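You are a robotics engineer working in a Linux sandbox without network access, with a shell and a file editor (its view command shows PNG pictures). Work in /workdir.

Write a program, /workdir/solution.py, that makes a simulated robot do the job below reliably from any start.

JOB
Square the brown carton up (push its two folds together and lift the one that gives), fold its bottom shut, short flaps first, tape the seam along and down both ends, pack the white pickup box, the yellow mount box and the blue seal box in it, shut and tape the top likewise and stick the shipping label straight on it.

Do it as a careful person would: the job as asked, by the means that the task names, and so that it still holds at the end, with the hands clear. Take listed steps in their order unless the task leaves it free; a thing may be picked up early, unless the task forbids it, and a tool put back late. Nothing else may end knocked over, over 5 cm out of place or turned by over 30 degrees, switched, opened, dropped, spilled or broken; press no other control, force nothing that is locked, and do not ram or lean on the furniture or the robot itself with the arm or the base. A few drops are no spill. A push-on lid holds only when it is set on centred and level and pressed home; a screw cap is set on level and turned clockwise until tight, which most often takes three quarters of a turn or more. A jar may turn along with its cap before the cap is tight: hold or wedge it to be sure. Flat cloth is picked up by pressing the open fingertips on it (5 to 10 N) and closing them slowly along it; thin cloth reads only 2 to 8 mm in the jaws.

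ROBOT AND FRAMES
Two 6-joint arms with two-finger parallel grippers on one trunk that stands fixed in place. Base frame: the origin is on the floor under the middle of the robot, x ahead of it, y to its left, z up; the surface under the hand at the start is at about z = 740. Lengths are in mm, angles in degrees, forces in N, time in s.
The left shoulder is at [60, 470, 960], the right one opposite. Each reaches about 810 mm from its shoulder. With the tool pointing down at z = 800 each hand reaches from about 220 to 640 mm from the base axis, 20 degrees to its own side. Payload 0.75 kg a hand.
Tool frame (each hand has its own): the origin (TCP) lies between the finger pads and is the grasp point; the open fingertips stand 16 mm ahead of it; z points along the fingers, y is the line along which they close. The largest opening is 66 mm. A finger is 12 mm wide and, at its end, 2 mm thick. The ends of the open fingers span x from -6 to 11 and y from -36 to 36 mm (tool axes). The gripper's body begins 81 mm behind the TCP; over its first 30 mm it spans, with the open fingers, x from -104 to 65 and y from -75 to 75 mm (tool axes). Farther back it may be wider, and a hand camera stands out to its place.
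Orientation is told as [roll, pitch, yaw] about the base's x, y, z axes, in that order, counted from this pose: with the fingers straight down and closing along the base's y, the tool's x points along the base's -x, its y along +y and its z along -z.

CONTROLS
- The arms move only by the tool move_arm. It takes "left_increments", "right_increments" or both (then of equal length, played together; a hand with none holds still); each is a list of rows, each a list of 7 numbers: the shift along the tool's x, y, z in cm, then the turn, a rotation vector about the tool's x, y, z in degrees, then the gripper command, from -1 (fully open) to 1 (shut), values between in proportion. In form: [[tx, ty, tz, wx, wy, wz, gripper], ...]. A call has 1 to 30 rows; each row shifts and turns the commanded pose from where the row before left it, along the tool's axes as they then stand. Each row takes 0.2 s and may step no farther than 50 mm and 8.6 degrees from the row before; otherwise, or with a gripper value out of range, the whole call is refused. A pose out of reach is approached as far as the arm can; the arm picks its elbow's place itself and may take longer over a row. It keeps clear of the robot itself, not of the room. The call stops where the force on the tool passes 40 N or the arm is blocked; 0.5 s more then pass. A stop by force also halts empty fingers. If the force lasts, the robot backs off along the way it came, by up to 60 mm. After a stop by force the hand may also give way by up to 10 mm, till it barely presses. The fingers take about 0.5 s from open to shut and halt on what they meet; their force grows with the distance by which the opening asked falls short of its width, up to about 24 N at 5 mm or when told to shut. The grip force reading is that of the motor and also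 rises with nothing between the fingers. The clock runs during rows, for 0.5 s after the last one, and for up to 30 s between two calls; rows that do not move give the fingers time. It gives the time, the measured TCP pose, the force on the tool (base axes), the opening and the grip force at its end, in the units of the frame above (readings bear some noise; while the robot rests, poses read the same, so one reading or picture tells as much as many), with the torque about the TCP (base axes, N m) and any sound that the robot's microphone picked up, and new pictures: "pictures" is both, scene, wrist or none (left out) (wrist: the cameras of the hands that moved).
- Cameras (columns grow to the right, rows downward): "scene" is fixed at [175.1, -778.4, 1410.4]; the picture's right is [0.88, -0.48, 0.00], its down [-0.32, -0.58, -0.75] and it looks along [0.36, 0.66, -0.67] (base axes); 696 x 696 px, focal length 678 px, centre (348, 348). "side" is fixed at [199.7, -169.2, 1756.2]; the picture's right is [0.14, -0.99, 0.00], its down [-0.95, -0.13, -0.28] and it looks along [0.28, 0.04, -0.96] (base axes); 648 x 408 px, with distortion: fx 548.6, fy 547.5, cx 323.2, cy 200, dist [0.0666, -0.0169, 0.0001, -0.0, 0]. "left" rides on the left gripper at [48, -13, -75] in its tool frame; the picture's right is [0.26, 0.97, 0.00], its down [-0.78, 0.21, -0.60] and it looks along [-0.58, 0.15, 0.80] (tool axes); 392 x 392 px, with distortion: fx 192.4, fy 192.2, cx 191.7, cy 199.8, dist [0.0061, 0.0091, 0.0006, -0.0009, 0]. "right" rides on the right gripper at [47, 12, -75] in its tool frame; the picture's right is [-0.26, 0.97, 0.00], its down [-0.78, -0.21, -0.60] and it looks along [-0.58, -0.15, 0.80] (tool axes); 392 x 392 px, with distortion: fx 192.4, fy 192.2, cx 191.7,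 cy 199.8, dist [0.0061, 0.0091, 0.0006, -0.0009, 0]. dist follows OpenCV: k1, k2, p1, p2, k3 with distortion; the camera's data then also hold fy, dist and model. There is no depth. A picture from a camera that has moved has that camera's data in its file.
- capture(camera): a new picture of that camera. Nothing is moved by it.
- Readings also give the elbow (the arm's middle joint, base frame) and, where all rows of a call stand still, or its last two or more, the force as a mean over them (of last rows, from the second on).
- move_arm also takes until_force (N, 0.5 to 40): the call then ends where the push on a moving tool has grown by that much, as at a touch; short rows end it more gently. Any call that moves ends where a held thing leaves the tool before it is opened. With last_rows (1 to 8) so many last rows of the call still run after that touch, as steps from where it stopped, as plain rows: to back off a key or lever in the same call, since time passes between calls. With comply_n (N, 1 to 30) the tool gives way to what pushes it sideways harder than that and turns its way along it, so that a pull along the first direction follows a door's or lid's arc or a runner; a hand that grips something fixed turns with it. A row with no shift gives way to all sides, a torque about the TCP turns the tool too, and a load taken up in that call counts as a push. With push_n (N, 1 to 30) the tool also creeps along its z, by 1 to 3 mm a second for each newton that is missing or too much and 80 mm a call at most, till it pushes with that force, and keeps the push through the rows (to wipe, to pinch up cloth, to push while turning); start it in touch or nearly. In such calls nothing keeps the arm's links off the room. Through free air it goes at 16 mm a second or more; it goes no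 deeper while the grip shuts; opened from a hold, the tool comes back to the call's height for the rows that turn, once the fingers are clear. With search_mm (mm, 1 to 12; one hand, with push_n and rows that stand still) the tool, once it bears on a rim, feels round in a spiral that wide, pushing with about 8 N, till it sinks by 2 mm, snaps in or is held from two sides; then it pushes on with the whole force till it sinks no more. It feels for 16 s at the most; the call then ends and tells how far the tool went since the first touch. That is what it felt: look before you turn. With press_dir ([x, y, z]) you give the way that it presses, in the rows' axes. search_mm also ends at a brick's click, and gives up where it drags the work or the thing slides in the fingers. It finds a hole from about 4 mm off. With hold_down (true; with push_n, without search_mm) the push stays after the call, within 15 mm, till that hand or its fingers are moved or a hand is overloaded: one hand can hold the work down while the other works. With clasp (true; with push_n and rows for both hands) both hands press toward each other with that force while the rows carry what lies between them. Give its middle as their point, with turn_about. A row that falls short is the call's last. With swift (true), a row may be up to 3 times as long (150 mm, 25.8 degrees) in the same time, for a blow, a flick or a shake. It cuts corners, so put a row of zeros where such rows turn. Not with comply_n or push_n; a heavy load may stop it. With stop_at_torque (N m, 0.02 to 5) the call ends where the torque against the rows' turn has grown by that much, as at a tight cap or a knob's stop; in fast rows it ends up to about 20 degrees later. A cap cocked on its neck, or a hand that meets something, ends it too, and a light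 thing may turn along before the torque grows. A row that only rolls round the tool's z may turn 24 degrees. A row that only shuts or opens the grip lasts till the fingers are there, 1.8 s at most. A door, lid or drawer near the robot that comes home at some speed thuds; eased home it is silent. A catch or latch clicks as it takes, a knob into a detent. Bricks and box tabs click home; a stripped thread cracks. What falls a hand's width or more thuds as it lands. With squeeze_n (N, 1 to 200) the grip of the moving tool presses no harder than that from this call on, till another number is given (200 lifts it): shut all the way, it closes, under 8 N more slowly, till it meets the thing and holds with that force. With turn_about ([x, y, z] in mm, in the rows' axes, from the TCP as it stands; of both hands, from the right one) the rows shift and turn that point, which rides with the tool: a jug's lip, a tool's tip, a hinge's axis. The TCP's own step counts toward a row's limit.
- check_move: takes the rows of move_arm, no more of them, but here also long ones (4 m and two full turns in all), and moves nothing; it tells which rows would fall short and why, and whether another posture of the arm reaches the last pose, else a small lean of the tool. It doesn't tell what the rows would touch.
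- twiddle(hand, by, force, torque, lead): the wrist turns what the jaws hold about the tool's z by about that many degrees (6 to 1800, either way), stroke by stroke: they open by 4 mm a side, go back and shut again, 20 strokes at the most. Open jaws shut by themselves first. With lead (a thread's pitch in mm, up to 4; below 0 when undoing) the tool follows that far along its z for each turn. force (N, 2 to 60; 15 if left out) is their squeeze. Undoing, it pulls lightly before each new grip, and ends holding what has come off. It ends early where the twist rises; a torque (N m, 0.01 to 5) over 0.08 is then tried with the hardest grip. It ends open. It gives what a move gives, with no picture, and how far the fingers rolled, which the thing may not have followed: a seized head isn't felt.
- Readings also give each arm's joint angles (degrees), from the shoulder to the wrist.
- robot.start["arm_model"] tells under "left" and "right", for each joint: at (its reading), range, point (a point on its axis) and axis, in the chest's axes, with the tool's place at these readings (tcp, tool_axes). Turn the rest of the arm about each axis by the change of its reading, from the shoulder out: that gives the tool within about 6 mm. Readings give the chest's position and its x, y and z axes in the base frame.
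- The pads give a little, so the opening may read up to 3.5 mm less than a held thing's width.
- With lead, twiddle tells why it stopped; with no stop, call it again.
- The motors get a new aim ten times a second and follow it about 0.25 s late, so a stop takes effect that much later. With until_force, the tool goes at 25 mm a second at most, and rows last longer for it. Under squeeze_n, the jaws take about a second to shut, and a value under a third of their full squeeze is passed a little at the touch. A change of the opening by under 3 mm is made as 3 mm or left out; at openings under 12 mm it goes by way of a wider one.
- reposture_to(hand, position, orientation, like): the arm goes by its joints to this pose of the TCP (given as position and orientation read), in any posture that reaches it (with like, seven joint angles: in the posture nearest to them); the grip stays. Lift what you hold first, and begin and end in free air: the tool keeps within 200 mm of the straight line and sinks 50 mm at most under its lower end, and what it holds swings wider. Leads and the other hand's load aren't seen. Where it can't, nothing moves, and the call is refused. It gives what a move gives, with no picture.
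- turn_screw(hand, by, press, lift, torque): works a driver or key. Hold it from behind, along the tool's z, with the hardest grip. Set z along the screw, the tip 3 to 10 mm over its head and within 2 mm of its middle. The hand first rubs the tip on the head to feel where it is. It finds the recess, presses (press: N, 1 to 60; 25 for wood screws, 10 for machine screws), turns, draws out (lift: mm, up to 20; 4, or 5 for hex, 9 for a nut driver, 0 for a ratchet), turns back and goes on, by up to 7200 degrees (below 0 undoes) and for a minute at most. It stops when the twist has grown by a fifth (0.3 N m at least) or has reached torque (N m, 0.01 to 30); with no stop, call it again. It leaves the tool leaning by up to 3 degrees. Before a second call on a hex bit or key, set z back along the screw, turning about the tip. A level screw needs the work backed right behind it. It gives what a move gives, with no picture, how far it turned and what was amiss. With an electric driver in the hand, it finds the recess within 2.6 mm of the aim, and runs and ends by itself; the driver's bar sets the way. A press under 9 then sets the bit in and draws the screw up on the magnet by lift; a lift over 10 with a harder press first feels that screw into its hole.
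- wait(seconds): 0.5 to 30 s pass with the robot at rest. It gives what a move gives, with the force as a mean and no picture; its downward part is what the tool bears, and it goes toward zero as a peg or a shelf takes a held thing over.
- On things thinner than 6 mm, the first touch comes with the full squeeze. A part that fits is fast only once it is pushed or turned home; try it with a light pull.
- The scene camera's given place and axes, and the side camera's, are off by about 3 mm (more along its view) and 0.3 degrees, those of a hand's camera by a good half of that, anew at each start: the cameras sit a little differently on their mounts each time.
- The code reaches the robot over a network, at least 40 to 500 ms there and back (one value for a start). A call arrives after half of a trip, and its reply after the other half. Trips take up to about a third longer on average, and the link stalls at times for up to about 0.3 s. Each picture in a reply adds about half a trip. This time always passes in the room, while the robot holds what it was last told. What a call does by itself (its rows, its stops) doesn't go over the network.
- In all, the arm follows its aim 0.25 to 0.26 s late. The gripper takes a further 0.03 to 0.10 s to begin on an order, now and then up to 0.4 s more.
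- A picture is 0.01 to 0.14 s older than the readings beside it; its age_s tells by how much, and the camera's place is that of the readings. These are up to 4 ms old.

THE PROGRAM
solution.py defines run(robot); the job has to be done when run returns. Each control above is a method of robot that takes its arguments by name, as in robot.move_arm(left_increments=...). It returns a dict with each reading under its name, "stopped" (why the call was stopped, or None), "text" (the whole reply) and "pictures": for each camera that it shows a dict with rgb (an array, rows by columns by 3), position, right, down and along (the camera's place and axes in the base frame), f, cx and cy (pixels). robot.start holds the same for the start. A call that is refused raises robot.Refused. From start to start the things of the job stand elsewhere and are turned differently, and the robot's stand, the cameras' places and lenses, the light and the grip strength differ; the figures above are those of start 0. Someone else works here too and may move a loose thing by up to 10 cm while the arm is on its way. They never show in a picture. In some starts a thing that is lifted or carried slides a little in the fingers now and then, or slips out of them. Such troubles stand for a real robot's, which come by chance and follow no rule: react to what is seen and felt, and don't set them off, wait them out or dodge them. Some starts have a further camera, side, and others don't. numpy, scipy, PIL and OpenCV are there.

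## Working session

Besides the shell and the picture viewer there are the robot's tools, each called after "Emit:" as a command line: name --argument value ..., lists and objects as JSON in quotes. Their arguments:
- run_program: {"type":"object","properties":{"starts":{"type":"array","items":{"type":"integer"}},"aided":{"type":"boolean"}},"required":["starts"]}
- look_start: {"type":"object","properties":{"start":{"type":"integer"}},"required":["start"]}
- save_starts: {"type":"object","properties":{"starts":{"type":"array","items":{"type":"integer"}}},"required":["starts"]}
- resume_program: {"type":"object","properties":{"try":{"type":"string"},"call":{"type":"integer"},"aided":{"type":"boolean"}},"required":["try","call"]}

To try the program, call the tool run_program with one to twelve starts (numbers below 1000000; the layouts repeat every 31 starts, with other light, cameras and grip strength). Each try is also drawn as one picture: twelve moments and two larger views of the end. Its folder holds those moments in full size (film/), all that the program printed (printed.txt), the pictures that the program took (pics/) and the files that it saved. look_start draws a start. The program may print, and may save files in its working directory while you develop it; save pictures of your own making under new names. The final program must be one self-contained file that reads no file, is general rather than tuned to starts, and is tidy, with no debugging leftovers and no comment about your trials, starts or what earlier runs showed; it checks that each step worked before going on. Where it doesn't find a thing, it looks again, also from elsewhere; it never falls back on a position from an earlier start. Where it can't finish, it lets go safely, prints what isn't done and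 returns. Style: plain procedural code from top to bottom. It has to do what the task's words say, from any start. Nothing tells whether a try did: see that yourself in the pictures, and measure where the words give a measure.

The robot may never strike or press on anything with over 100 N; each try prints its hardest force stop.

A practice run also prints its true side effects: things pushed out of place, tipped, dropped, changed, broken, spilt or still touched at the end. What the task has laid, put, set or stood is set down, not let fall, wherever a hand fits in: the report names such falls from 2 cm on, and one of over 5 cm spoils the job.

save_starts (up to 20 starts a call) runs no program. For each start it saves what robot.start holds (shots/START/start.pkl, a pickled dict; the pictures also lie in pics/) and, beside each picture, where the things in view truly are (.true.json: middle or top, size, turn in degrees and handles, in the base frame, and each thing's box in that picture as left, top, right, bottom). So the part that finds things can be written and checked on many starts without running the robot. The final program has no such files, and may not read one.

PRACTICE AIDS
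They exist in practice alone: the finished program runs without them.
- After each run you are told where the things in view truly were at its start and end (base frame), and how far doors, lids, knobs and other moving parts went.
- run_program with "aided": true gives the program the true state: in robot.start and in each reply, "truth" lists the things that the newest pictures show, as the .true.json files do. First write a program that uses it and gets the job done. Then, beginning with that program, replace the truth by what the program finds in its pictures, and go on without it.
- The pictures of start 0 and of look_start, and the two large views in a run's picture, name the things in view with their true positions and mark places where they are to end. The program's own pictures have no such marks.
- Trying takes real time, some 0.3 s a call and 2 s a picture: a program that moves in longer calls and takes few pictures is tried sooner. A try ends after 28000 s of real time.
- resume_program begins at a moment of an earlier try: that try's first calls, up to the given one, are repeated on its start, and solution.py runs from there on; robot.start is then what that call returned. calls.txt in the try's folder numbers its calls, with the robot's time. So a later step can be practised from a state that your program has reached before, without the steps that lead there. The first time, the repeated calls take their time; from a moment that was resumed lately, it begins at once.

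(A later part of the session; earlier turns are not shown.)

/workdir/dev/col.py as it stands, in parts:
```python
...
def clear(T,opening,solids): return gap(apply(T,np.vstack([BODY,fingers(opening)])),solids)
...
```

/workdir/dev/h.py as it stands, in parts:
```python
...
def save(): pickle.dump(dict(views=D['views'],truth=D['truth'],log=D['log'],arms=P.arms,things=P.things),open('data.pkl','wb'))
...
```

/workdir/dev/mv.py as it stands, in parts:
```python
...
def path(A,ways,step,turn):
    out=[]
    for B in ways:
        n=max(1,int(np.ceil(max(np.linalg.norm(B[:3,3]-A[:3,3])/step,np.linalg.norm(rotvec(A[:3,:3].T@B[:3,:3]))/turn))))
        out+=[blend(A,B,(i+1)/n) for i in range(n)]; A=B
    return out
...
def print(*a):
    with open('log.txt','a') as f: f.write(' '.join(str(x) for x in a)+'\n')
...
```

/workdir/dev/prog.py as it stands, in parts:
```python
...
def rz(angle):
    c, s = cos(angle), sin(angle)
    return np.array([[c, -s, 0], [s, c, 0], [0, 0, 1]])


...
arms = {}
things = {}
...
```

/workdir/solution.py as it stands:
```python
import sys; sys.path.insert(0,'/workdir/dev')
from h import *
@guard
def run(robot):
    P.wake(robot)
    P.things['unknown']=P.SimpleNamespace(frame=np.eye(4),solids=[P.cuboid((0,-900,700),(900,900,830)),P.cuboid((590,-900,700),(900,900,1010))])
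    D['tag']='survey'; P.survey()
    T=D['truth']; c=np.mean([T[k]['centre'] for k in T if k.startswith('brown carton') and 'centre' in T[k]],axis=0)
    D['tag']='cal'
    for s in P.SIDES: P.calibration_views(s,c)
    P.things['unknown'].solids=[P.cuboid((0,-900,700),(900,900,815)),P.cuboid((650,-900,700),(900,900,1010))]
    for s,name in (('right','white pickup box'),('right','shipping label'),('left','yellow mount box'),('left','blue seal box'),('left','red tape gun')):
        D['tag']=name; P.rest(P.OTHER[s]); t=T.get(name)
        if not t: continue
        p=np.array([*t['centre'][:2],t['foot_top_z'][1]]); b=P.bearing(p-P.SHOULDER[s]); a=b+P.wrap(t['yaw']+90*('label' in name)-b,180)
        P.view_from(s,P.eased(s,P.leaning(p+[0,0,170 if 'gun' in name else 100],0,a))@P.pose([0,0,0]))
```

Emit:
run_program --starts '[0,4,8,12,15,20,25,30]' --aided true

```text
start 0: the program ran to its end; ended at 197 s after 91 calls; force stops 0; side effects: none; picture: runs/069_start0/film.png
truly, at the start (base frame, mm): brown carton middle [502.0, -70.0, 742.0], turned -75.0 degrees; white pickup box middle [441.0, -453.0, 757.0], turned 178.0 degrees; brown carton inside top [458.0, -81.0, 818.0], turned -75.0 degrees; yellow mount box middle [413.0, 248.0, 760.0], turned -18.0 degrees; blue seal box middle [373.0, 132.0, 755.0], turned -160.0 degrees; shipping label middle [555.0, -451.0, 815.0], turned -97.0 degrees; brown carton left bottom flap middle [410.0, -58.0, 748.0], turned to 0.0 degrees (shut 90.0, open 0.0); brown carton left wall middle [493.0, -36.0, 748.0], turned to 2.0 degrees (shut 90.0, open 0.0); brown carton front bottom flap middle [416.0, -93.0, 742.0], turned to 0.0 degrees (shut 90.0, open 0.0); brown carton back bottom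 flap middle [453.0, -238.0, 751.0], turned to 0.0 degrees (shut 90.0, open 0.0); brown carton right bottom flap middle [466.0, -271.0, 744.0], turned to -0.0 degrees (shut 90.0, open 0.0); brown carton left top flap middle [575.0, -15.0, 748.0], turned to 0.0 degrees (shut 90.0, open 0.0); brown carton front top flap middle [587.0, -48.0, 742.0], turned to 0.0 degrees (shut 90.0, open 0.0); brown carton back wall middle [539.0, -215.0, 751.0], turned to 178.0 degrees (shut 90.0, open 0.0); red tape gun middle [615.0, 232.0, 769.0], turned -83.0 degrees; brown carton right wall middle [548.0, -249.0, 744.0], turned to 2.0 degrees (shut 90.0, open 0.0)
truly, at the end (base frame, mm): white pickup box middle [441.0, -453.0, 757.0], turned 178.0 degrees; brown carton inside top [458.0, -81.0, 818.0], turned -75.0 degrees; yellow mount box middle [413.0, 248.0, 760.0], turned -18.0 degrees; blue seal box middle [373.0, 132.0, 755.0], turned -160.0 degrees; shipping label middle [555.0, -451.0, 815.0], turned -97.0 degrees; red tape gun middle [615.0, 232.0, 769.0], turned -83.0 degrees; brown carton left top flap middle [575.0, -15.0, 748.0], turned to 0.0 degrees (shut 90.0, open 0.0); brown carton front top flap middle [587.0, -48.0, 742.0], turned to 0.0 degrees (shut 90.0, open 0.0); brown carton left wall middle [493.0, -36.0, 748.0], turned to 2.0 degrees (shut 90.0, open 0.0); brown carton left bottom flap middle [410.0, -58.0, 748.0], turned to 0.0 degrees (shut 90.0, open 0.0); brown carton front bottom flap middle [416.0, -93.0, 742.0], turned to 0.0 degrees (shut 90.0, open 0.0)
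truly, parts that move: brown carton left bottom flap turns from 90 (shut) to 0 (open) degrees: 0 at the start, 0 to 0 on the way, 0 at the end; brown carton left wall turns from 90 (shut) to 0 (open) degrees: 2 at the start, 2 to 2 on the way, 2 at the end; brown carton front bottom flap turns from 90 (shut) to 0 (open) degrees: 0 at the start, 0 to 0 on the way, 0 at the end; brown carton back bottom flap turns from 90 (shut) to 0 (open) degrees: 0 at the start, 0 to 0 on the way, 0 at the end; brown carton right bottom flap turns from 90 (shut) to 0 (open) degrees: -0 at the start, -0 to -0 on the way, -0 at the end; brown carton left top flap turns from 90 (shut) to 0 (open) degrees: 0 at the start, 0 to 0 on the way, 0 at the end; brown carton front top flap turns from 90 (shut) to 0 (open) degrees: 0 at the start, 0 to 0 on the way, 0 at the end; brown carton back wall turns from 90 (shut) to 0 (open) degrees: 178 at the start, 178 to 178 on the way, 178 at the end

start 4: the program ran to its end; ended at 201 s after 89 calls; force stops 0; side effects: none; picture: runs/069_start4/film.png
truly, at the start (base frame, mm): white pickup box middle [287.0, -346.0, 757.0], turned -19.0 degrees; brown carton inside top [435.0, -28.0, 818.0], turned -112.0 degrees; yellow mount box middle [249.0, 361.0, 760.0], turned -107.0 degrees; blue seal box middle [251.0, 14.0, 755.0], turned -152.0 degrees; shipping label middle [444.0, -408.0, 815.0], turned -91.0 degrees; brown carton back bottom flap middle [338.0, -151.0, 751.0], turned to 0.0 degrees (shut 90.0, open 0.0); brown carton right bottom flap middle [329.0, -185.0, 744.0], turned to -0.0 degrees (shut 90.0, open 0.0); brown carton back wall middle [421.0, -184.0, 751.0], turned to 178.0 degrees (shut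 90.0, open 0.0); brown carton right wall middle [408.0, -217.0, 744.0], turned to 2.0 degrees (shut 90.0, open 0.0); brown carton left bottom flap middle [410.0, 19.0, 748.0], turned to 0.0 degrees (shut 90.0, open 0.0); brown carton front bottom flap middle [393.0, -12.0, 742.0], turned to 0.0 degrees (shut 90.0, open 0.0); brown carton back top flap middle [503.0, -217.0, 751.0], turned to 0.0 degrees (shut 90.0, open 0.0); brown carton right top flap middle [487.0, -248.0, 744.0], turned to -0.0 degrees (shut 90.0, open 0.0); brown carton left wall middle [489.0, -12.0, 748.0], turned to 2.0 degrees (shut 90.0, open 0.0); red tape gun middle [394.0, 294.0, 769.0], turned -89.0 degrees; label feeder middle [470.0, -408.0, 777.0], turned -91.0 degrees
truly, at the end (base frame, mm): brown carton middle [476.0, -45.0, 742.0], turned -112.0 degrees; white pickup box middle [287.0, -346.0, 757.0], turned -19.0 degrees; brown carton inside top [435.0, -28.0, 818.0], turned -112.0 degrees; yellow mount box middle [249.0, 361.0, 760.0], turned -107.0 degrees; blue seal box middle [251.0, 14.0, 755.0], turned -152.0 degrees; shipping label middle [444.0, -408.0, 815.0], turned -91.0 degrees; red tape gun middle [394.0, 294.0, 769.0], turned -89.0 degrees; brown carton left bottom flap middle [410.0, 19.0, 748.0], turned to 0.0 degrees (shut 90.0, open 0.0); brown carton front bottom flap middle [393.0, -12.0, 742.0], turned to 0.0 degrees (shut 90.0, open 0.0); brown carton left wall middle [489.0, -12.0, 748.0], turned to 2.0 degrees (shut 90.0, open 0.0); label feeder middle [470.0, -408.0, 777.0], turned -91.0 degrees; brown carton left top flap middle [568.0, -44.0, 748.0], turned to 0.0 degrees (shut 90.0, open 0.0)
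truly, parts that move: brown carton back bottom flap turns from 90 (shut) to 0 (open) degrees: 0 at the start, 0 to 0 on the way, 0 at the end; brown carton right bottom flap turns from 90 (shut) to 0 (open) degrees: -0 at the start, -0 to -0 on the way, -0 at the end; brown carton back wall turns from 90 (shut) to 0 (open) degrees: 178 at the start, 178 to 178 on the way, 178 at the end; brown carton right wall turns from 90 (shut) to 0 (open) degrees: 2 at the start, 2 to 2 on the way, 2 at the end; brown carton left bottom flap turns from 90 (shut) to 0 (open) degrees: 0 at the start, 0 to 0 on the way, 0 at the end; brown carton front bottom flap turns from 90 (shut) to 0 (open) degrees: 0 at the start, 0 to 0 on the way, 0 at the end; brown carton back top flap turns from 90 (shut) to 0 (open) degrees: 0 at the start, 0 to 0 on the way, 0 at the end; brown carton right top flap turns from 90 (shut) to 0 (open) degrees: -0 at the start, -0 to -0 on the way, -0 at the end

start 8: the program ran to its end; ended at 222 s after 91 calls; force stops 0; side effects: none; picture: runs/069_start8/film.png
truly, at the start (base frame, mm): brown carton middle [443.0, 37.0, 742.0], turned -80.0 degrees; white pickup box middle [434.0, -318.0, 757.0], turned -114.0 degrees; brown carton inside top [399.0, 29.0, 818.0], turned -80.0 degrees; yellow mount box middle [485.0, 354.0, 760.0], turned -49.0 degrees; blue seal box middle [413.0, 200.0, 755.0], turned -87.0 degrees; shipping label middle [607.0, -313.0, 815.0], turned -113.0 degrees; brown carton back bottom flap middle [381.0, -126.0, 751.0], turned to 0.0 degrees (shut 90.0, open 0.0); brown carton left bottom flap middle [354.0, 57.0, 748.0], turned to 0.0 degrees (shut 90.0, open 0.0); brown carton left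 wall middle [437.0, 72.0, 748.0], turned to 2.0 degrees (shut 90.0, open 0.0); brown carton back wall middle [468.0, -111.0, 751.0], turned to 178.0 degrees (shut 90.0, open 0.0); brown carton front bottom flap middle [356.0, 22.0, 742.0], turned to 0.0 degrees (shut 90.0, open 0.0); brown carton left top flap middle [521.0, 86.0, 748.0], turned to 0.0 degrees (shut 90.0, open 0.0); brown carton back top flap middle [556.0, -96.0, 751.0], turned to 0.0 degrees (shut 90.0, open 0.0); brown carton front top flap middle [531.0, 52.0, 742.0], turned to 0.0 degrees (shut 90.0, open 0.0)
truly, at the end (base frame, mm): brown carton middle [443.0, 37.0, 742.0], turned -80.0 degrees; white pickup box middle [434.0, -318.0, 757.0], turned -114.0 degrees; brown carton inside top [399.0, 29.0, 818.0], turned -80.0 degrees; yellow mount box middle [485.0, 354.0, 760.0], turned -49.0 degrees; blue seal box middle [413.0, 200.0, 755.0], turned -87.0 degrees; shipping label middle [607.0, -313.0, 815.0], turned -113.0 degrees; red tape gun middle [654.0, 330.0, 769.0], turned -72.0 degrees; brown carton left top flap middle [521.0, 86.0, 748.0], turned to 0.0 degrees (shut 90.0, open 0.0); brown carton front top flap middle [531.0, 52.0, 742.0], turned to 0.0 degrees (shut 90.0, open 0.0); brown carton left wall middle [437.0, 72.0, 748.0], turned to 2.0 degrees (shut 90.0, open 0.0)
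truly, parts that move: brown carton back bottom flap turns from 90 (shut) to 0 (open) degrees: 0 at the start, 0 to 0 on the way, 0 at the end; brown carton left bottom flap turns from 90 (shut) to 0 (open) degrees: 0 at the start, 0 to 0 on the way, 0 at the end; brown carton left wall turns from 90 (shut) to 0 (open) degrees: 2 at the start, 2 to 2 on the way, 2 at the end; brown carton back wall turns from 90 (shut) to 0 (open) degrees: 178 at the start, 178 to 178 on the way, 178 at the end; brown carton front bottom flap turns from 90 (shut) to 0 (open) degrees: 0 at the start, 0 to 0 on the way, 0 at the end; brown carton left top flap turns from 90 (shut) to 0 (open) degrees: 0 at the start, 0 to 0 on the way, 0 at the end; brown carton back top flap turns from 90 (shut) to 0 (open) degrees: 0 at the start, 0 to 0 on the way, 0 at the end; brown carton front top flap turns from 90 (shut) to 0 (open) degrees: 0 at the start, 0 to 0 on the way, 0 at the end

start 12: the program ran to its end; ended at 189 s after 92 calls; force stops 0; side effects: none; picture: runs/069_start12/film.png
truly, at the start (base frame, mm): brown carton middle [417.0, 6.0, 742.0], turned -112.0 degrees; white pickup box middle [289.0, -322.0, 757.0], turned -85.0 degrees; brown carton inside top [375.0, 22.0, 818.0], turned -112.0 degrees; yellow mount box middle [343.0, 438.0, 760.0], turned 130.0 degrees; blue seal box middle [317.0, 235.0, 755.0], turned -102.0 degrees; shipping label middle [571.0, -317.0, 815.0], turned -68.0 degrees; brown carton left bottom flap middle [351.0, 70.0, 748.0], turned to 0.0 degrees (shut 90.0, open 0.0); brown carton left wall middle [430.0, 38.0, 748.0], turned to 2.0 degrees (shut 90.0, open 0.0); brown carton front bottom flap middle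 [334.0, 39.0, 742.0], turned to 0.0 degrees (shut 90.0, open 0.0); red tape gun middle [497.0, 347.0, 769.0], turned -84.0 degrees; brown carton back bottom flap middle [278.0, -101.0, 751.0], turned to 0.0 degrees (shut 90.0, open 0.0); brown carton left top flap middle [509.0, 7.0, 748.0], turned to 0.0 degrees (shut 90.0, open 0.0); brown carton back wall middle [361.0, -134.0, 751.0], turned to 178.0 degrees (shut 90.0, open 0.0); brown carton front top flap middle [499.0, -27.0, 742.0], turned to 0.0 degrees (shut 90.0, open 0.0); brown carton back top flap middle [443.0, -167.0, 751.0], turned to 0.0 degrees (shut 90.0, open 0.0); leaflet middle [773.0, 8.0, 873.0], turned -97.0 degrees
truly, at the end (base frame, mm): brown carton middle [417.0, 6.0, 742.0], turned -112.0 degrees; white pickup box middle [289.0, -322.0, 757.0], turned -85.0 degrees; brown carton inside top [375.0, 22.0, 818.0], turned -112.0 degrees; yellow mount box middle [343.0, 438.0, 760.0], turned 130.0 degrees; blue seal box middle [317.0, 235.0, 755.0], turned -102.0 degrees; shipping label middle [571.0, -317.0, 815.0], turned -68.0 degrees; red tape gun middle [497.0, 347.0, 769.0], turned -84.0 degrees; brown carton left bottom flap middle [351.0, 70.0, 748.0], turned to 0.0 degrees (shut 90.0, open 0.0); brown carton left wall middle [430.0, 38.0, 748.0], turned to 2.0 degrees (shut 90.0, open 0.0); brown carton left top flap middle [509.0, 7.0, 748.0], turned to 0.0 degrees (shut 90.0, open 0.0); brown carton front bottom flap middle [334.0, 39.0, 742.0], turned to 0.0 degrees (shut 90.0, open 0.0); brown carton front top flap middle [499.0, -27.0, 742.0], turned to 0.0 degrees (shut 90.0, open 0.0)
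truly, parts that move: brown carton left bottom flap turns from 90 (shut) to 0 (open) degrees: 0 at the start, 0 to 0 on the way, 0 at the end; brown carton left wall turns from 90 (shut) to 0 (open) degrees: 2 at the start, 2 to 2 on the way, 2 at the end; brown carton front bottom flap turns from 90 (shut) to 0 (open) degrees: 0 at the start, 0 to 0 on the way, 0 at the end; brown carton back bottom flap turns from 90 (shut) to 0 (open) degrees: 0 at the start, 0 to 0 on the way, 0 at the end; brown carton left top flap turns from 90 (shut) to 0 (open) degrees: 0 at the start, 0 to 0 on the way, 0 at the end; brown carton back wall turns from 90 (shut) to 0 (open) degrees: 178 at the start, 178 to 178 on the way, 178 at the end; brown carton front top flap turns from 90 (shut) to 0 (open) degrees: 0 at the start, 0 to 0 on the way, 0 at the end; brown carton back top flap turns from 90 (shut) to 0 (open) degrees: 0 at the start, 0 to 0 on the way, 0 at the end

start 15: the program ran to its end; ended at 188 s after 89 calls; force stops 0; side effects: none; picture: runs/069_start15/film.png
truly, at the start (base frame, mm): white pickup box middle [278.0, -506.0, 757.0], turned -69.0 degrees; brown carton inside top [258.0, -63.0, 818.0], turned -95.0 degrees; yellow mount box middle [242.0, 258.0, 760.0], turned 99.0 degrees; blue seal box middle [313.0, 110.0, 755.0], turned -77.0 degrees; shipping label middle [395.0, -454.0, 815.0], turned -75.0 degrees; label feeder middle [420.0, -447.0, 777.0], turned -75.0 degrees; brown carton left wall middle [306.0, -32.0, 748.0], turned to 2.0 degrees (shut 90.0, open 0.0); brown carton left top flap middle [390.0, -40.0, 748.0], turned to 0.0 degrees (shut 90.0, open 0.0); brown carton right top flap middle [370.0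, -259.0, 744.0], turned to -0.0 degrees (shut 90.0, open 0.0); brown carton back top flap middle [377.0, -224.0, 751.0], turned to 0.0 degrees (shut 90.0, open 0.0); brown carton front top flap middle [391.0, -75.0, 742.0], turned to 0.0 degrees (shut 90.0, open 0.0); brown carton left bottom flap middle [221.0, -24.0, 748.0], turned to 0.0 degrees (shut 90.0, open 0.0); brown carton back wall middle [288.0, -216.0, 751.0], turned to 178.0 degrees (shut 90.0, open 0.0); brown carton front bottom flap middle [214.0, -58.0, 742.0], turned to 0.0 degrees (shut 90.0, open 0.0); brown carton back bottom flap middle [200.0, -208.0, 751.0], turned to 0.0 degrees (shut 90.0, open 0.0); leaflet middle [646.0, -59.0, 873.0], turned -88.0 degrees
truly, at the end (base frame, mm): white pickup box middle [278.0, -506.0, 757.0], turned -69.0 degrees; brown carton inside top [258.0, -63.0, 818.0], turned -95.0 degrees; yellow mount box middle [242.0, 258.0, 760.0], turned 99.0 degrees; blue seal box middle [313.0, 110.0, 755.0], turned -77.0 degrees; shipping label middle [395.0, -454.0, 815.0], turned -75.0 degrees; red tape gun middle [417.0, 323.0, 769.0], turned -74.0 degrees; label feeder middle [420.0, -447.0, 777.0], turned -75.0 degrees; brown carton left top flap middle [390.0, -40.0, 748.0], turned to 0.0 degrees (shut 90.0, open 0.0); brown carton left wall middle [306.0, -32.0, 748.0], turned to 2.0 degrees (shut 90.0, open 0.0)
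truly, parts that move: brown carton left wall turns from 90 (shut) to 0 (open) degrees: 2 at the start, 2 to 2 on the way, 2 at the end; brown carton left top flap turns from 90 (shut) to 0 (open) degrees: 0 at the start, 0 to 0 on the way, 0 at the end; brown carton right top flap turns from 90 (shut) to 0 (open) degrees: -0 at the start, -0 to -0 on the way, -0 at the end; brown carton back top flap turns from 90 (shut) to 0 (open) degrees: 0 at the start, 0 to 0 on the way, 0 at the end; brown carton front top flap turns from 90 (shut) to 0 (open) degrees: 0 at the start, 0 to 0 on the way, 0 at the end; brown carton left bottom flap turns from 90 (shut) to 0 (open) degrees: 0 at the start, 0 to 0 on the way, 0 at the end; brown carton back wall turns from 90 (shut) to 0 (open) degrees: 178 at the start, 178 to 178 on the way, 178 at the end; brown carton front bottom flap turns from 90 (shut) to 0 (open) degrees: 0 at the start, 0 to 0 on the way, 0 at the end

start 20: the program ran to its end; ended at 216 s after 90 calls; force stops 0; side effects: none; picture: runs/069_start20/film.png
truly, at the start (base frame, mm): brown carton middle [325.0, -45.0, 742.0], turned -74.0 degrees; white pickup box middle [343.0, -509.0, 757.0], turned 0.0 degrees; brown carton inside top [283.0, -57.0, 818.0], turned -74.0 degrees; yellow mount box middle [245.0, 324.0, 760.0], turned 91.0 degrees; blue seal box middle [241.0, 217.0, 755.0], turned 30.0 degrees; shipping label middle [366.0, -390.0, 815.0], turned -77.0 degrees; brown carton left top flap middle [397.0, 12.0, 748.0], turned to 0.0 degrees (shut 90.0, open 0.0); brown carton left wall middle [316.0, -11.0, 748.0], turned to 2.0 degrees (shut 90.0, open 0.0); brown carton front top flap middle [411.0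, -20.0, 742.0], turned to 0.0 degrees (shut 90.0, open 0.0); brown carton left bottom flap middle [234.0, -35.0, 748.0], turned to 0.0 degrees (shut 90.0, open 0.0); label feeder middle [391.0, -384.0, 777.0], turned -77.0 degrees; brown carton front bottom flap middle [240.0, -69.0, 742.0], turned to 0.0 degrees (shut 90.0, open 0.0); red tape gun middle [456.0, 269.0, 769.0], turned -78.0 degrees; brown carton back top flap middle [452.0, -165.0, 751.0], turned to 0.0 degrees (shut 90.0, open 0.0); brown carton back wall middle [367.0, -189.0, 751.0], turned to 178.0 degrees (shut 90.0, open 0.0); brown carton right wall middle [376.0, -223.0, 744.0], turned to 2.0 degrees (shut 90.0, open 0.0)
truly, at the end (base frame, mm): brown carton middle [325.0, -45.0, 742.0], turned -74.0 degrees; white pickup box middle [343.0, -509.0, 757.0], turned 0.0 degrees; brown carton inside top [283.0, -57.0, 818.0], turned -74.0 degrees; yellow mount box middle [245.0, 324.0, 760.0], turned 91.0 degrees; blue seal box middle [241.0, 217.0, 755.0], turned 30.0 degrees; shipping label middle [366.0, -390.0, 815.0], turned -77.0 degrees; red tape gun middle [456.0, 269.0, 769.0], turned -78.0 degrees; brown carton left top flap middle [397.0, 12.0, 748.0], turned to 0.0 degrees (shut 90.0, open 0.0); brown carton front top flap middle [411.0, -20.0, 742.0], turned to 0.0 degrees (shut 90.0, open 0.0); brown carton left wall middle [316.0, -11.0, 748.0], turned to 2.0 degrees (shut 90.0, open 0.0); label feeder middle [391.0, -384.0, 777.0], turned -77.0 degrees; leaflet middle [716.0, -28.0, 873.0], turned -103.0 degrees; brown carton left bottom flap middle [234.0, -35.0, 748.0], turned to 0.0 degrees (shut 90.0, open 0.0)
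truly, parts that move: brown carton left top flap turns from 90 (shut) to 0 (open) degrees: 0 at the start, 0 to 0 on the way, 0 at the end; brown carton left wall turns from 90 (shut) to 0 (open) degrees: 2 at the start, 2 to 2 on the way, 2 at the end; brown carton front top flap turns from 90 (shut) to 0 (open) degrees: 0 at the start, 0 to 0 on the way, 0 at the end; brown carton left bottom flap turns from 90 (shut) to 0 (open) degrees: 0 at the start, 0 to 0 on the way, 0 at the end; brown carton front bottom flap turns from 90 (shut) to 0 (open) degrees: 0 at the start, 0 to 0 on the way, 0 at the end; brown carton back top flap turns from 90 (shut) to 0 (open) degrees: 0 at the start, 0 to 0 on the way, 0 at the end; brown carton back wall turns from 90 (shut) to 0 (open) degrees: 178 at the start, 178 to 178 on the way, 178 at the end; brown carton right wall turns from 90 (shut) to 0 (open) degrees: 2 at the start, 2 to 2 on the way, 2 at the end

start 25: the program ran to its end; ended at 164 s after 89 calls; force stops 0; side effects: none; picture: runs/069_start25/film.png
truly, at the start (base frame, mm): brown carton middle [390.0, -167.0, 742.0], turned -71.0 degrees; white pickup box middle [315.0, -540.0, 757.0], turned -84.0 degrees; brown carton inside top [348.0, -181.0, 818.0], turned -71.0 degrees; yellow mount box middle [321.0, 192.0, 760.0], turned 78.0 degrees; blue seal box middle [393.0, 10.0, 755.0], turned -176.0 degrees; shipping label middle [543.0, -460.0, 815.0], turned -91.0 degrees; brown carton left bottom flap middle [299.0, -161.0, 748.0], turned to 0.0 degrees (shut 90.0, open 0.0); brown carton left wall middle [379.0, -134.0, 748.0], turned to 2.0 degrees (shut 90.0, open 0.0); brown carton front bottom flap middle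 [306.0, -196.0, 742.0], turned to 0.0 degrees (shut 90.0, open 0.0); brown carton left top flap middle [459.0, -106.0, 748.0], turned to 0.0 degrees (shut 90.0, open 0.0); brown carton back bottom flap middle [355.0, -337.0, 751.0], turned to 0.0 degrees (shut 90.0, open 0.0); brown carton front top flap middle [474.0, -138.0, 742.0], turned to 0.0 degrees (shut 90.0, open 0.0); brown carton back wall middle [439.0, -309.0, 751.0], turned to 178.0 degrees (shut 90.0, open 0.0); label feeder middle [569.0, -461.0, 777.0], turned -91.0 degrees; brown carton back top flap middle [523.0, -280.0, 751.0], turned to 0.0 degrees (shut 90.0, open 0.0); red tape gun middle [550.0, 174.0, 769.0], turned -94.0 degrees
truly, at the end (base frame, mm): brown carton middle [390.0, -167.0, 742.0], turned -71.0 degrees; white pickup box middle [315.0, -540.0, 757.0], turned -84.0 degrees; brown carton inside top [348.0, -181.0, 818.0], turned -71.0 degrees; yellow mount box middle [321.0, 192.0, 760.0], turned 78.0 degrees; blue seal box middle [393.0, 10.0, 755.0], turned -176.0 degrees; shipping label middle [543.0, -460.0, 815.0], turned -91.0 degrees; red tape gun middle [550.0, 174.0, 769.0], turned -94.0 degrees; brown carton left top flap middle [459.0, -106.0, 748.0], turned to 0.0 degrees (shut 90.0, open 0.0); brown carton front top flap middle [474.0, -138.0, 742.0], turned to 0.0 degrees (shut 90.0, open 0.0); brown carton left wall middle [379.0, -134.0, 748.0], turned to 2.0 degrees (shut 90.0, open 0.0); brown carton back bottom flap middle [355.0, -337.0, 751.0], turned to 0.0 degrees (shut 90.0, open 0.0); leaflet middle [779.0, -182.0, 873.0], turned -99.0 degrees; brown carton back wall middle [439.0, -309.0, 751.0], turned to 178.0 degrees (shut 90.0, open 0.0); label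 feeder middle [569.0, -461.0, 777.0], turned -91.0 degrees
truly, parts that move: brown carton left bottom flap turns from 90 (shut) to 0 (open) degrees: 0 at the start, 0 to 0 on the way, 0 at the end; brown carton left wall turns from 90 (shut) to 0 (open) degrees: 2 at the start, 2 to 2 on the way, 2 at the end; brown carton front bottom flap turns from 90 (shut) to 0 (open) degrees: 0 at the start, 0 to 0 on the way, 0 at the end; brown carton left top flap turns from 90 (shut) to 0 (open) degrees: 0 at the start, 0 to 0 on the way, 0 at the end; brown carton back bottom flap turns from 90 (shut) to 0 (open) degrees: 0 at the start, 0 to 0 on the way, 0 at the end; brown carton front top flap turns from 90 (shut) to 0 (open) degrees: 0 at the start, 0 to 0 on the way, 0 at the end; brown carton back wall turns from 90 (shut) to 0 (open) degrees: 178 at the start, 178 to 178 on the way, 178 at the end; brown carton back top flap turns from 90 (shut) to 0 (open) degrees: 0 at the start, 0 to 0 on the way, 0 at the end

start 30: the program ran to its end; ended at 175 s after 92 calls; force stops 0; side effects: none; picture: runs/069_start30/film.png
truly, at the start (base frame, mm): white pickup box middle [340.0, -550.0, 757.0], turned 18.0 degrees; brown carton inside top [415.0, -125.0, 818.0], turned -90.0 degrees; yellow mount box middle [348.0, 178.0, 760.0], turned -154.0 degrees; blue seal box middle [327.0, 30.0, 755.0], turned 56.0 degrees; shipping label middle [490.0, -500.0, 815.0], turned -90.0 degrees; brown carton left bottom flap middle [375.0, -90.0, 748.0], turned to 0.0 degrees (shut 90.0, open 0.0); brown carton front bottom flap middle [371.0, -125.0, 742.0], turned to 0.0 degrees (shut 90.0, open 0.0); brown carton left wall middle [460.0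, -90.0, 748.0], turned to 2.0 degrees (shut 90.0, open 0.0); brown carton right bottom flap middle [375.0, -310.0, 744.0], turned to -0.0 degrees (shut 90.0, open 0.0); brown carton back bottom flap middle [371.0, -275.0, 751.0], turned to 0.0 degrees (shut 90.0, open 0.0); brown carton right wall middle [460.0, -310.0, 744.0], turned to 2.0 degrees (shut 90.0, open 0.0); brown carton back wall middle [460.0, -275.0, 751.0], turned to 178.0 degrees (shut 90.0, open 0.0); label feeder middle [516.0, -500.0, 777.0], turned -90.0 degrees; brown carton left top flap middle [545.0, -90.0, 748.0], turned to 0.0 degrees (shut 90.0, open 0.0); brown carton back top flap middle [549.0, -275.0, 751.0], turned to 0.0 degrees (shut 90.0, open 0.0); red tape gun middle [524.0, 181.0, 769.0], turned -80.0 degrees
truly, at the end (base frame, mm): brown carton middle [460.0, -125.0, 742.0], turned -90.0 degrees; white pickup box middle [340.0, -550.0, 757.0], turned 18.0 degrees; brown carton inside top [415.0, -125.0, 818.0], turned -90.0 degrees; yellow mount box middle [348.0, 178.0, 760.0], turned -154.0 degrees; blue seal box middle [327.0, 30.0, 755.0], turned 56.0 degrees; shipping label middle [490.0, -500.0, 815.0], turned -90.0 degrees; red tape gun middle [524.0, 181.0, 769.0], turned -80.0 degrees; brown carton left top flap middle [545.0, -90.0, 748.0], turned to 0.0 degrees (shut 90.0, open 0.0); brown carton left wall middle [460.0, -90.0, 748.0], turned to 2.0 degrees (shut 90.0, open 0.0); brown carton left bottom flap middle [375.0, -90.0, 748.0], turned to 0.0 degrees (shut 90.0, open 0.0); brown carton front top flap middle [549.0, -125.0, 742.0], turned to 0.0 degrees (shut 90.0, open 0.0); brown carton front bottom flap middle [371.0, -125.0, 742.0], turned to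 0.0 degrees (shut 90.0, open 0.0); label feeder middle [516.0, -500.0, 777.0], turned -90.0 degrees; brown carton right bottom flap middle [375.0, -310.0, 744.0], turned to -0.0 degrees (shut 90.0, open 0.0)
truly, parts that move: brown carton left bottom flap turns from 90 (shut) to 0 (open) degrees: 0 at the start, 0 to 0 on the way, 0 at the end; brown carton front bottom flap turns from 90 (shut) to 0 (open) degrees: 0 at the start, 0 to 0 on the way, 0 at the end; brown carton left wall turns from 90 (shut) to 0 (open) degrees: 2 at the start, 2 to 2 on the way, 2 at the end; brown carton right bottom flap turns from 90 (shut) to 0 (open) degrees: -0 at the start, -0 to -0 on the way, -0 at the end; brown carton back bottom flap turns from 90 (shut) to 0 (open) degrees: 0 at the start, 0 to 0 on the way, 0 at the end; brown carton right wall turns from 90 (shut) to 0 (open) degrees: 2 at the start, 2 to 2 on the way, 2 at the end; brown carton back wall turns from 90 (shut) to 0 (open) degrees: 178 at the start, 178 to 178 on the way, 178 at the end; brown carton left top flap turns from 90 (shut) to 0 (open) degrees: 0 at the start, 0 to 0 on the way, 0 at the end
```

```bash
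cd /workdir; for d in runs/069*; do tail -n1 $d/log.txt; stat -c '%y' $d/solution.py $d/data.pkl; done | paste - - - | cut -c1-140; cat > dev/ds.py <<'E'
import sys,glob,pickle,numpy as np,cv2,time
sys.path.insert(0,'/workdir/dev')
import prog as P
from PIL import Image
np.set_printoptions(suppress=True,precision=1,linewidth=200)
RUNS=sorted(glob.glob('/workdir/runs/06[89]_*'))
def load(r):
    d=pickle.load(open(r+'/data.pkl','rb')); P.arms.update(d['arms']); P.things.clear(); return d
def sheet(ims,cols,size,path='/tmp/a.png'):
    ims=[cv2.resize(np.ascontiguousarray(i if i.ndim==3 else np.dstack([i]*3)).astype(np.uint8),(size,int(size*i.shape[0]/i.shape[1])),interpolation=cv2.INTER_AREA) for i in ims]; H=max(i.shape[0] for i in ims)
    M=np.zeros(((len(ims)+cols-1)//cols*H,cols*size,3),np.uint8)
    for k,i in enumerate(ims): M[k//cols*H:k//cols*H+i.shape[0],k%cols*size:k%cols*size+size]=i
    Image.fromarray(M).save(path)
def flat_truth(T):
    t=T['brown carton inside']; y=t['yaw']; return np.r_[np.array(t['top'][:2])+(P.rz(y)@[75,44.5,0])[:2],y]
E
python3 - <<'E'
import sys; sys.path.insert(0,'/workdir/dev')
from ds import *
ims=[]
for r in RUNS:
    d=load(r); ims+=[v.rgb[:230] for v in d['views'] if v.tag not in('survey','cal')]
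    T=d['truth']; print(r[-10:],flat_truth(T),T.get('brown carton',{}).get('centre'),[T[k]['centre'][:2]+[T[k]['yaw']] for k in T if 'carton' not in k and 'box' not in k and 'gun' not in k and 'label' not in k],[k for k in T if 'carton' not in k and 'box' not in k and 'gun' not in k and 'label' not in k])
sheet(ims,5,320)
E
```

```text
  91  196.7 end, real 140 s	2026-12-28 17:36:01.542019702 +0000	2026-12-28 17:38:22.802717709 +0000
  92  188.9 end, real 141 s	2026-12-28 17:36:03.426285000 +0000	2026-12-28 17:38:25.506717808 +0000
  89  187.5 end, real 141 s	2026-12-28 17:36:03.252591620 +0000	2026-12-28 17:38:25.618717812 +0000
  90  214.9 end, real 157 s	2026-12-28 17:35:45.142539300 +0000	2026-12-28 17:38:22.954717714 +0000
  89  163.3 end, real 122 s	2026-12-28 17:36:03.985010207 +0000	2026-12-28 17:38:07.146717137 +0000
  92  174.5 end, real 134 s	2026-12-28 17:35:45.263783092 +0000	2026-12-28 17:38:00.502716894 +0000
  89  199.9 end, real 146 s	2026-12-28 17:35:44.769394382 +0000	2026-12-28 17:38:12.218717322 +0000
  91  220.7 end, real 158 s	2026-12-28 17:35:44.574948003 +0000	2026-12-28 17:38:23.578717737 +0000
68_start21 [ 373.8 -218.8 -179. ] [449.0, -217.0, 742.0] [] []
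068_start9 [405.1 -76.4 -88. ] [402.0, -1.0, 742.0] [[675.0, -55.0, -94.0]] ['leaflet']
069_start0 [ 520.4 -141.9  -75. ] [502.0, -70.0, 742.0] [[790.0, -252.0, -82.0]] ['leaflet']
69_start12 [ 388.2  -64.2 -112. ] [417.0, 6.0, 742.0] [[773.0, 8.0, -97.0]] ['leaflet']
69_start15 [ 295.8 -141.6  -95. ] [302.0, -67.0, 742.0] [[646.0, -59.0, -88.0]] ['leaflet']
69_start20 [ 346.4 -116.8  -74. ] [325.0, -45.0, 742.0] [[716.0, -28.0, -103.0]] ['leaflet']
69_start25 [ 414.5 -237.4  -71. ] [390.0, -167.0, 742.0] [[779.0, -182.0, -99.0]] ['leaflet']
69_start30 [ 459.5 -200.   -90. ] [460.0, -125.0, 742.0] [] []
069_start4 [ 448.2 -114.2 -112. ] [476.0, -45.0, 742.0] [[734.0, -151.0, -96.0]] ['leaflet']
069_start8 [455.8 -37.1 -80. ] [443.0, 37.0, 742.0] [[829.0, -140.0, -89.0]] ['leaflet']
```

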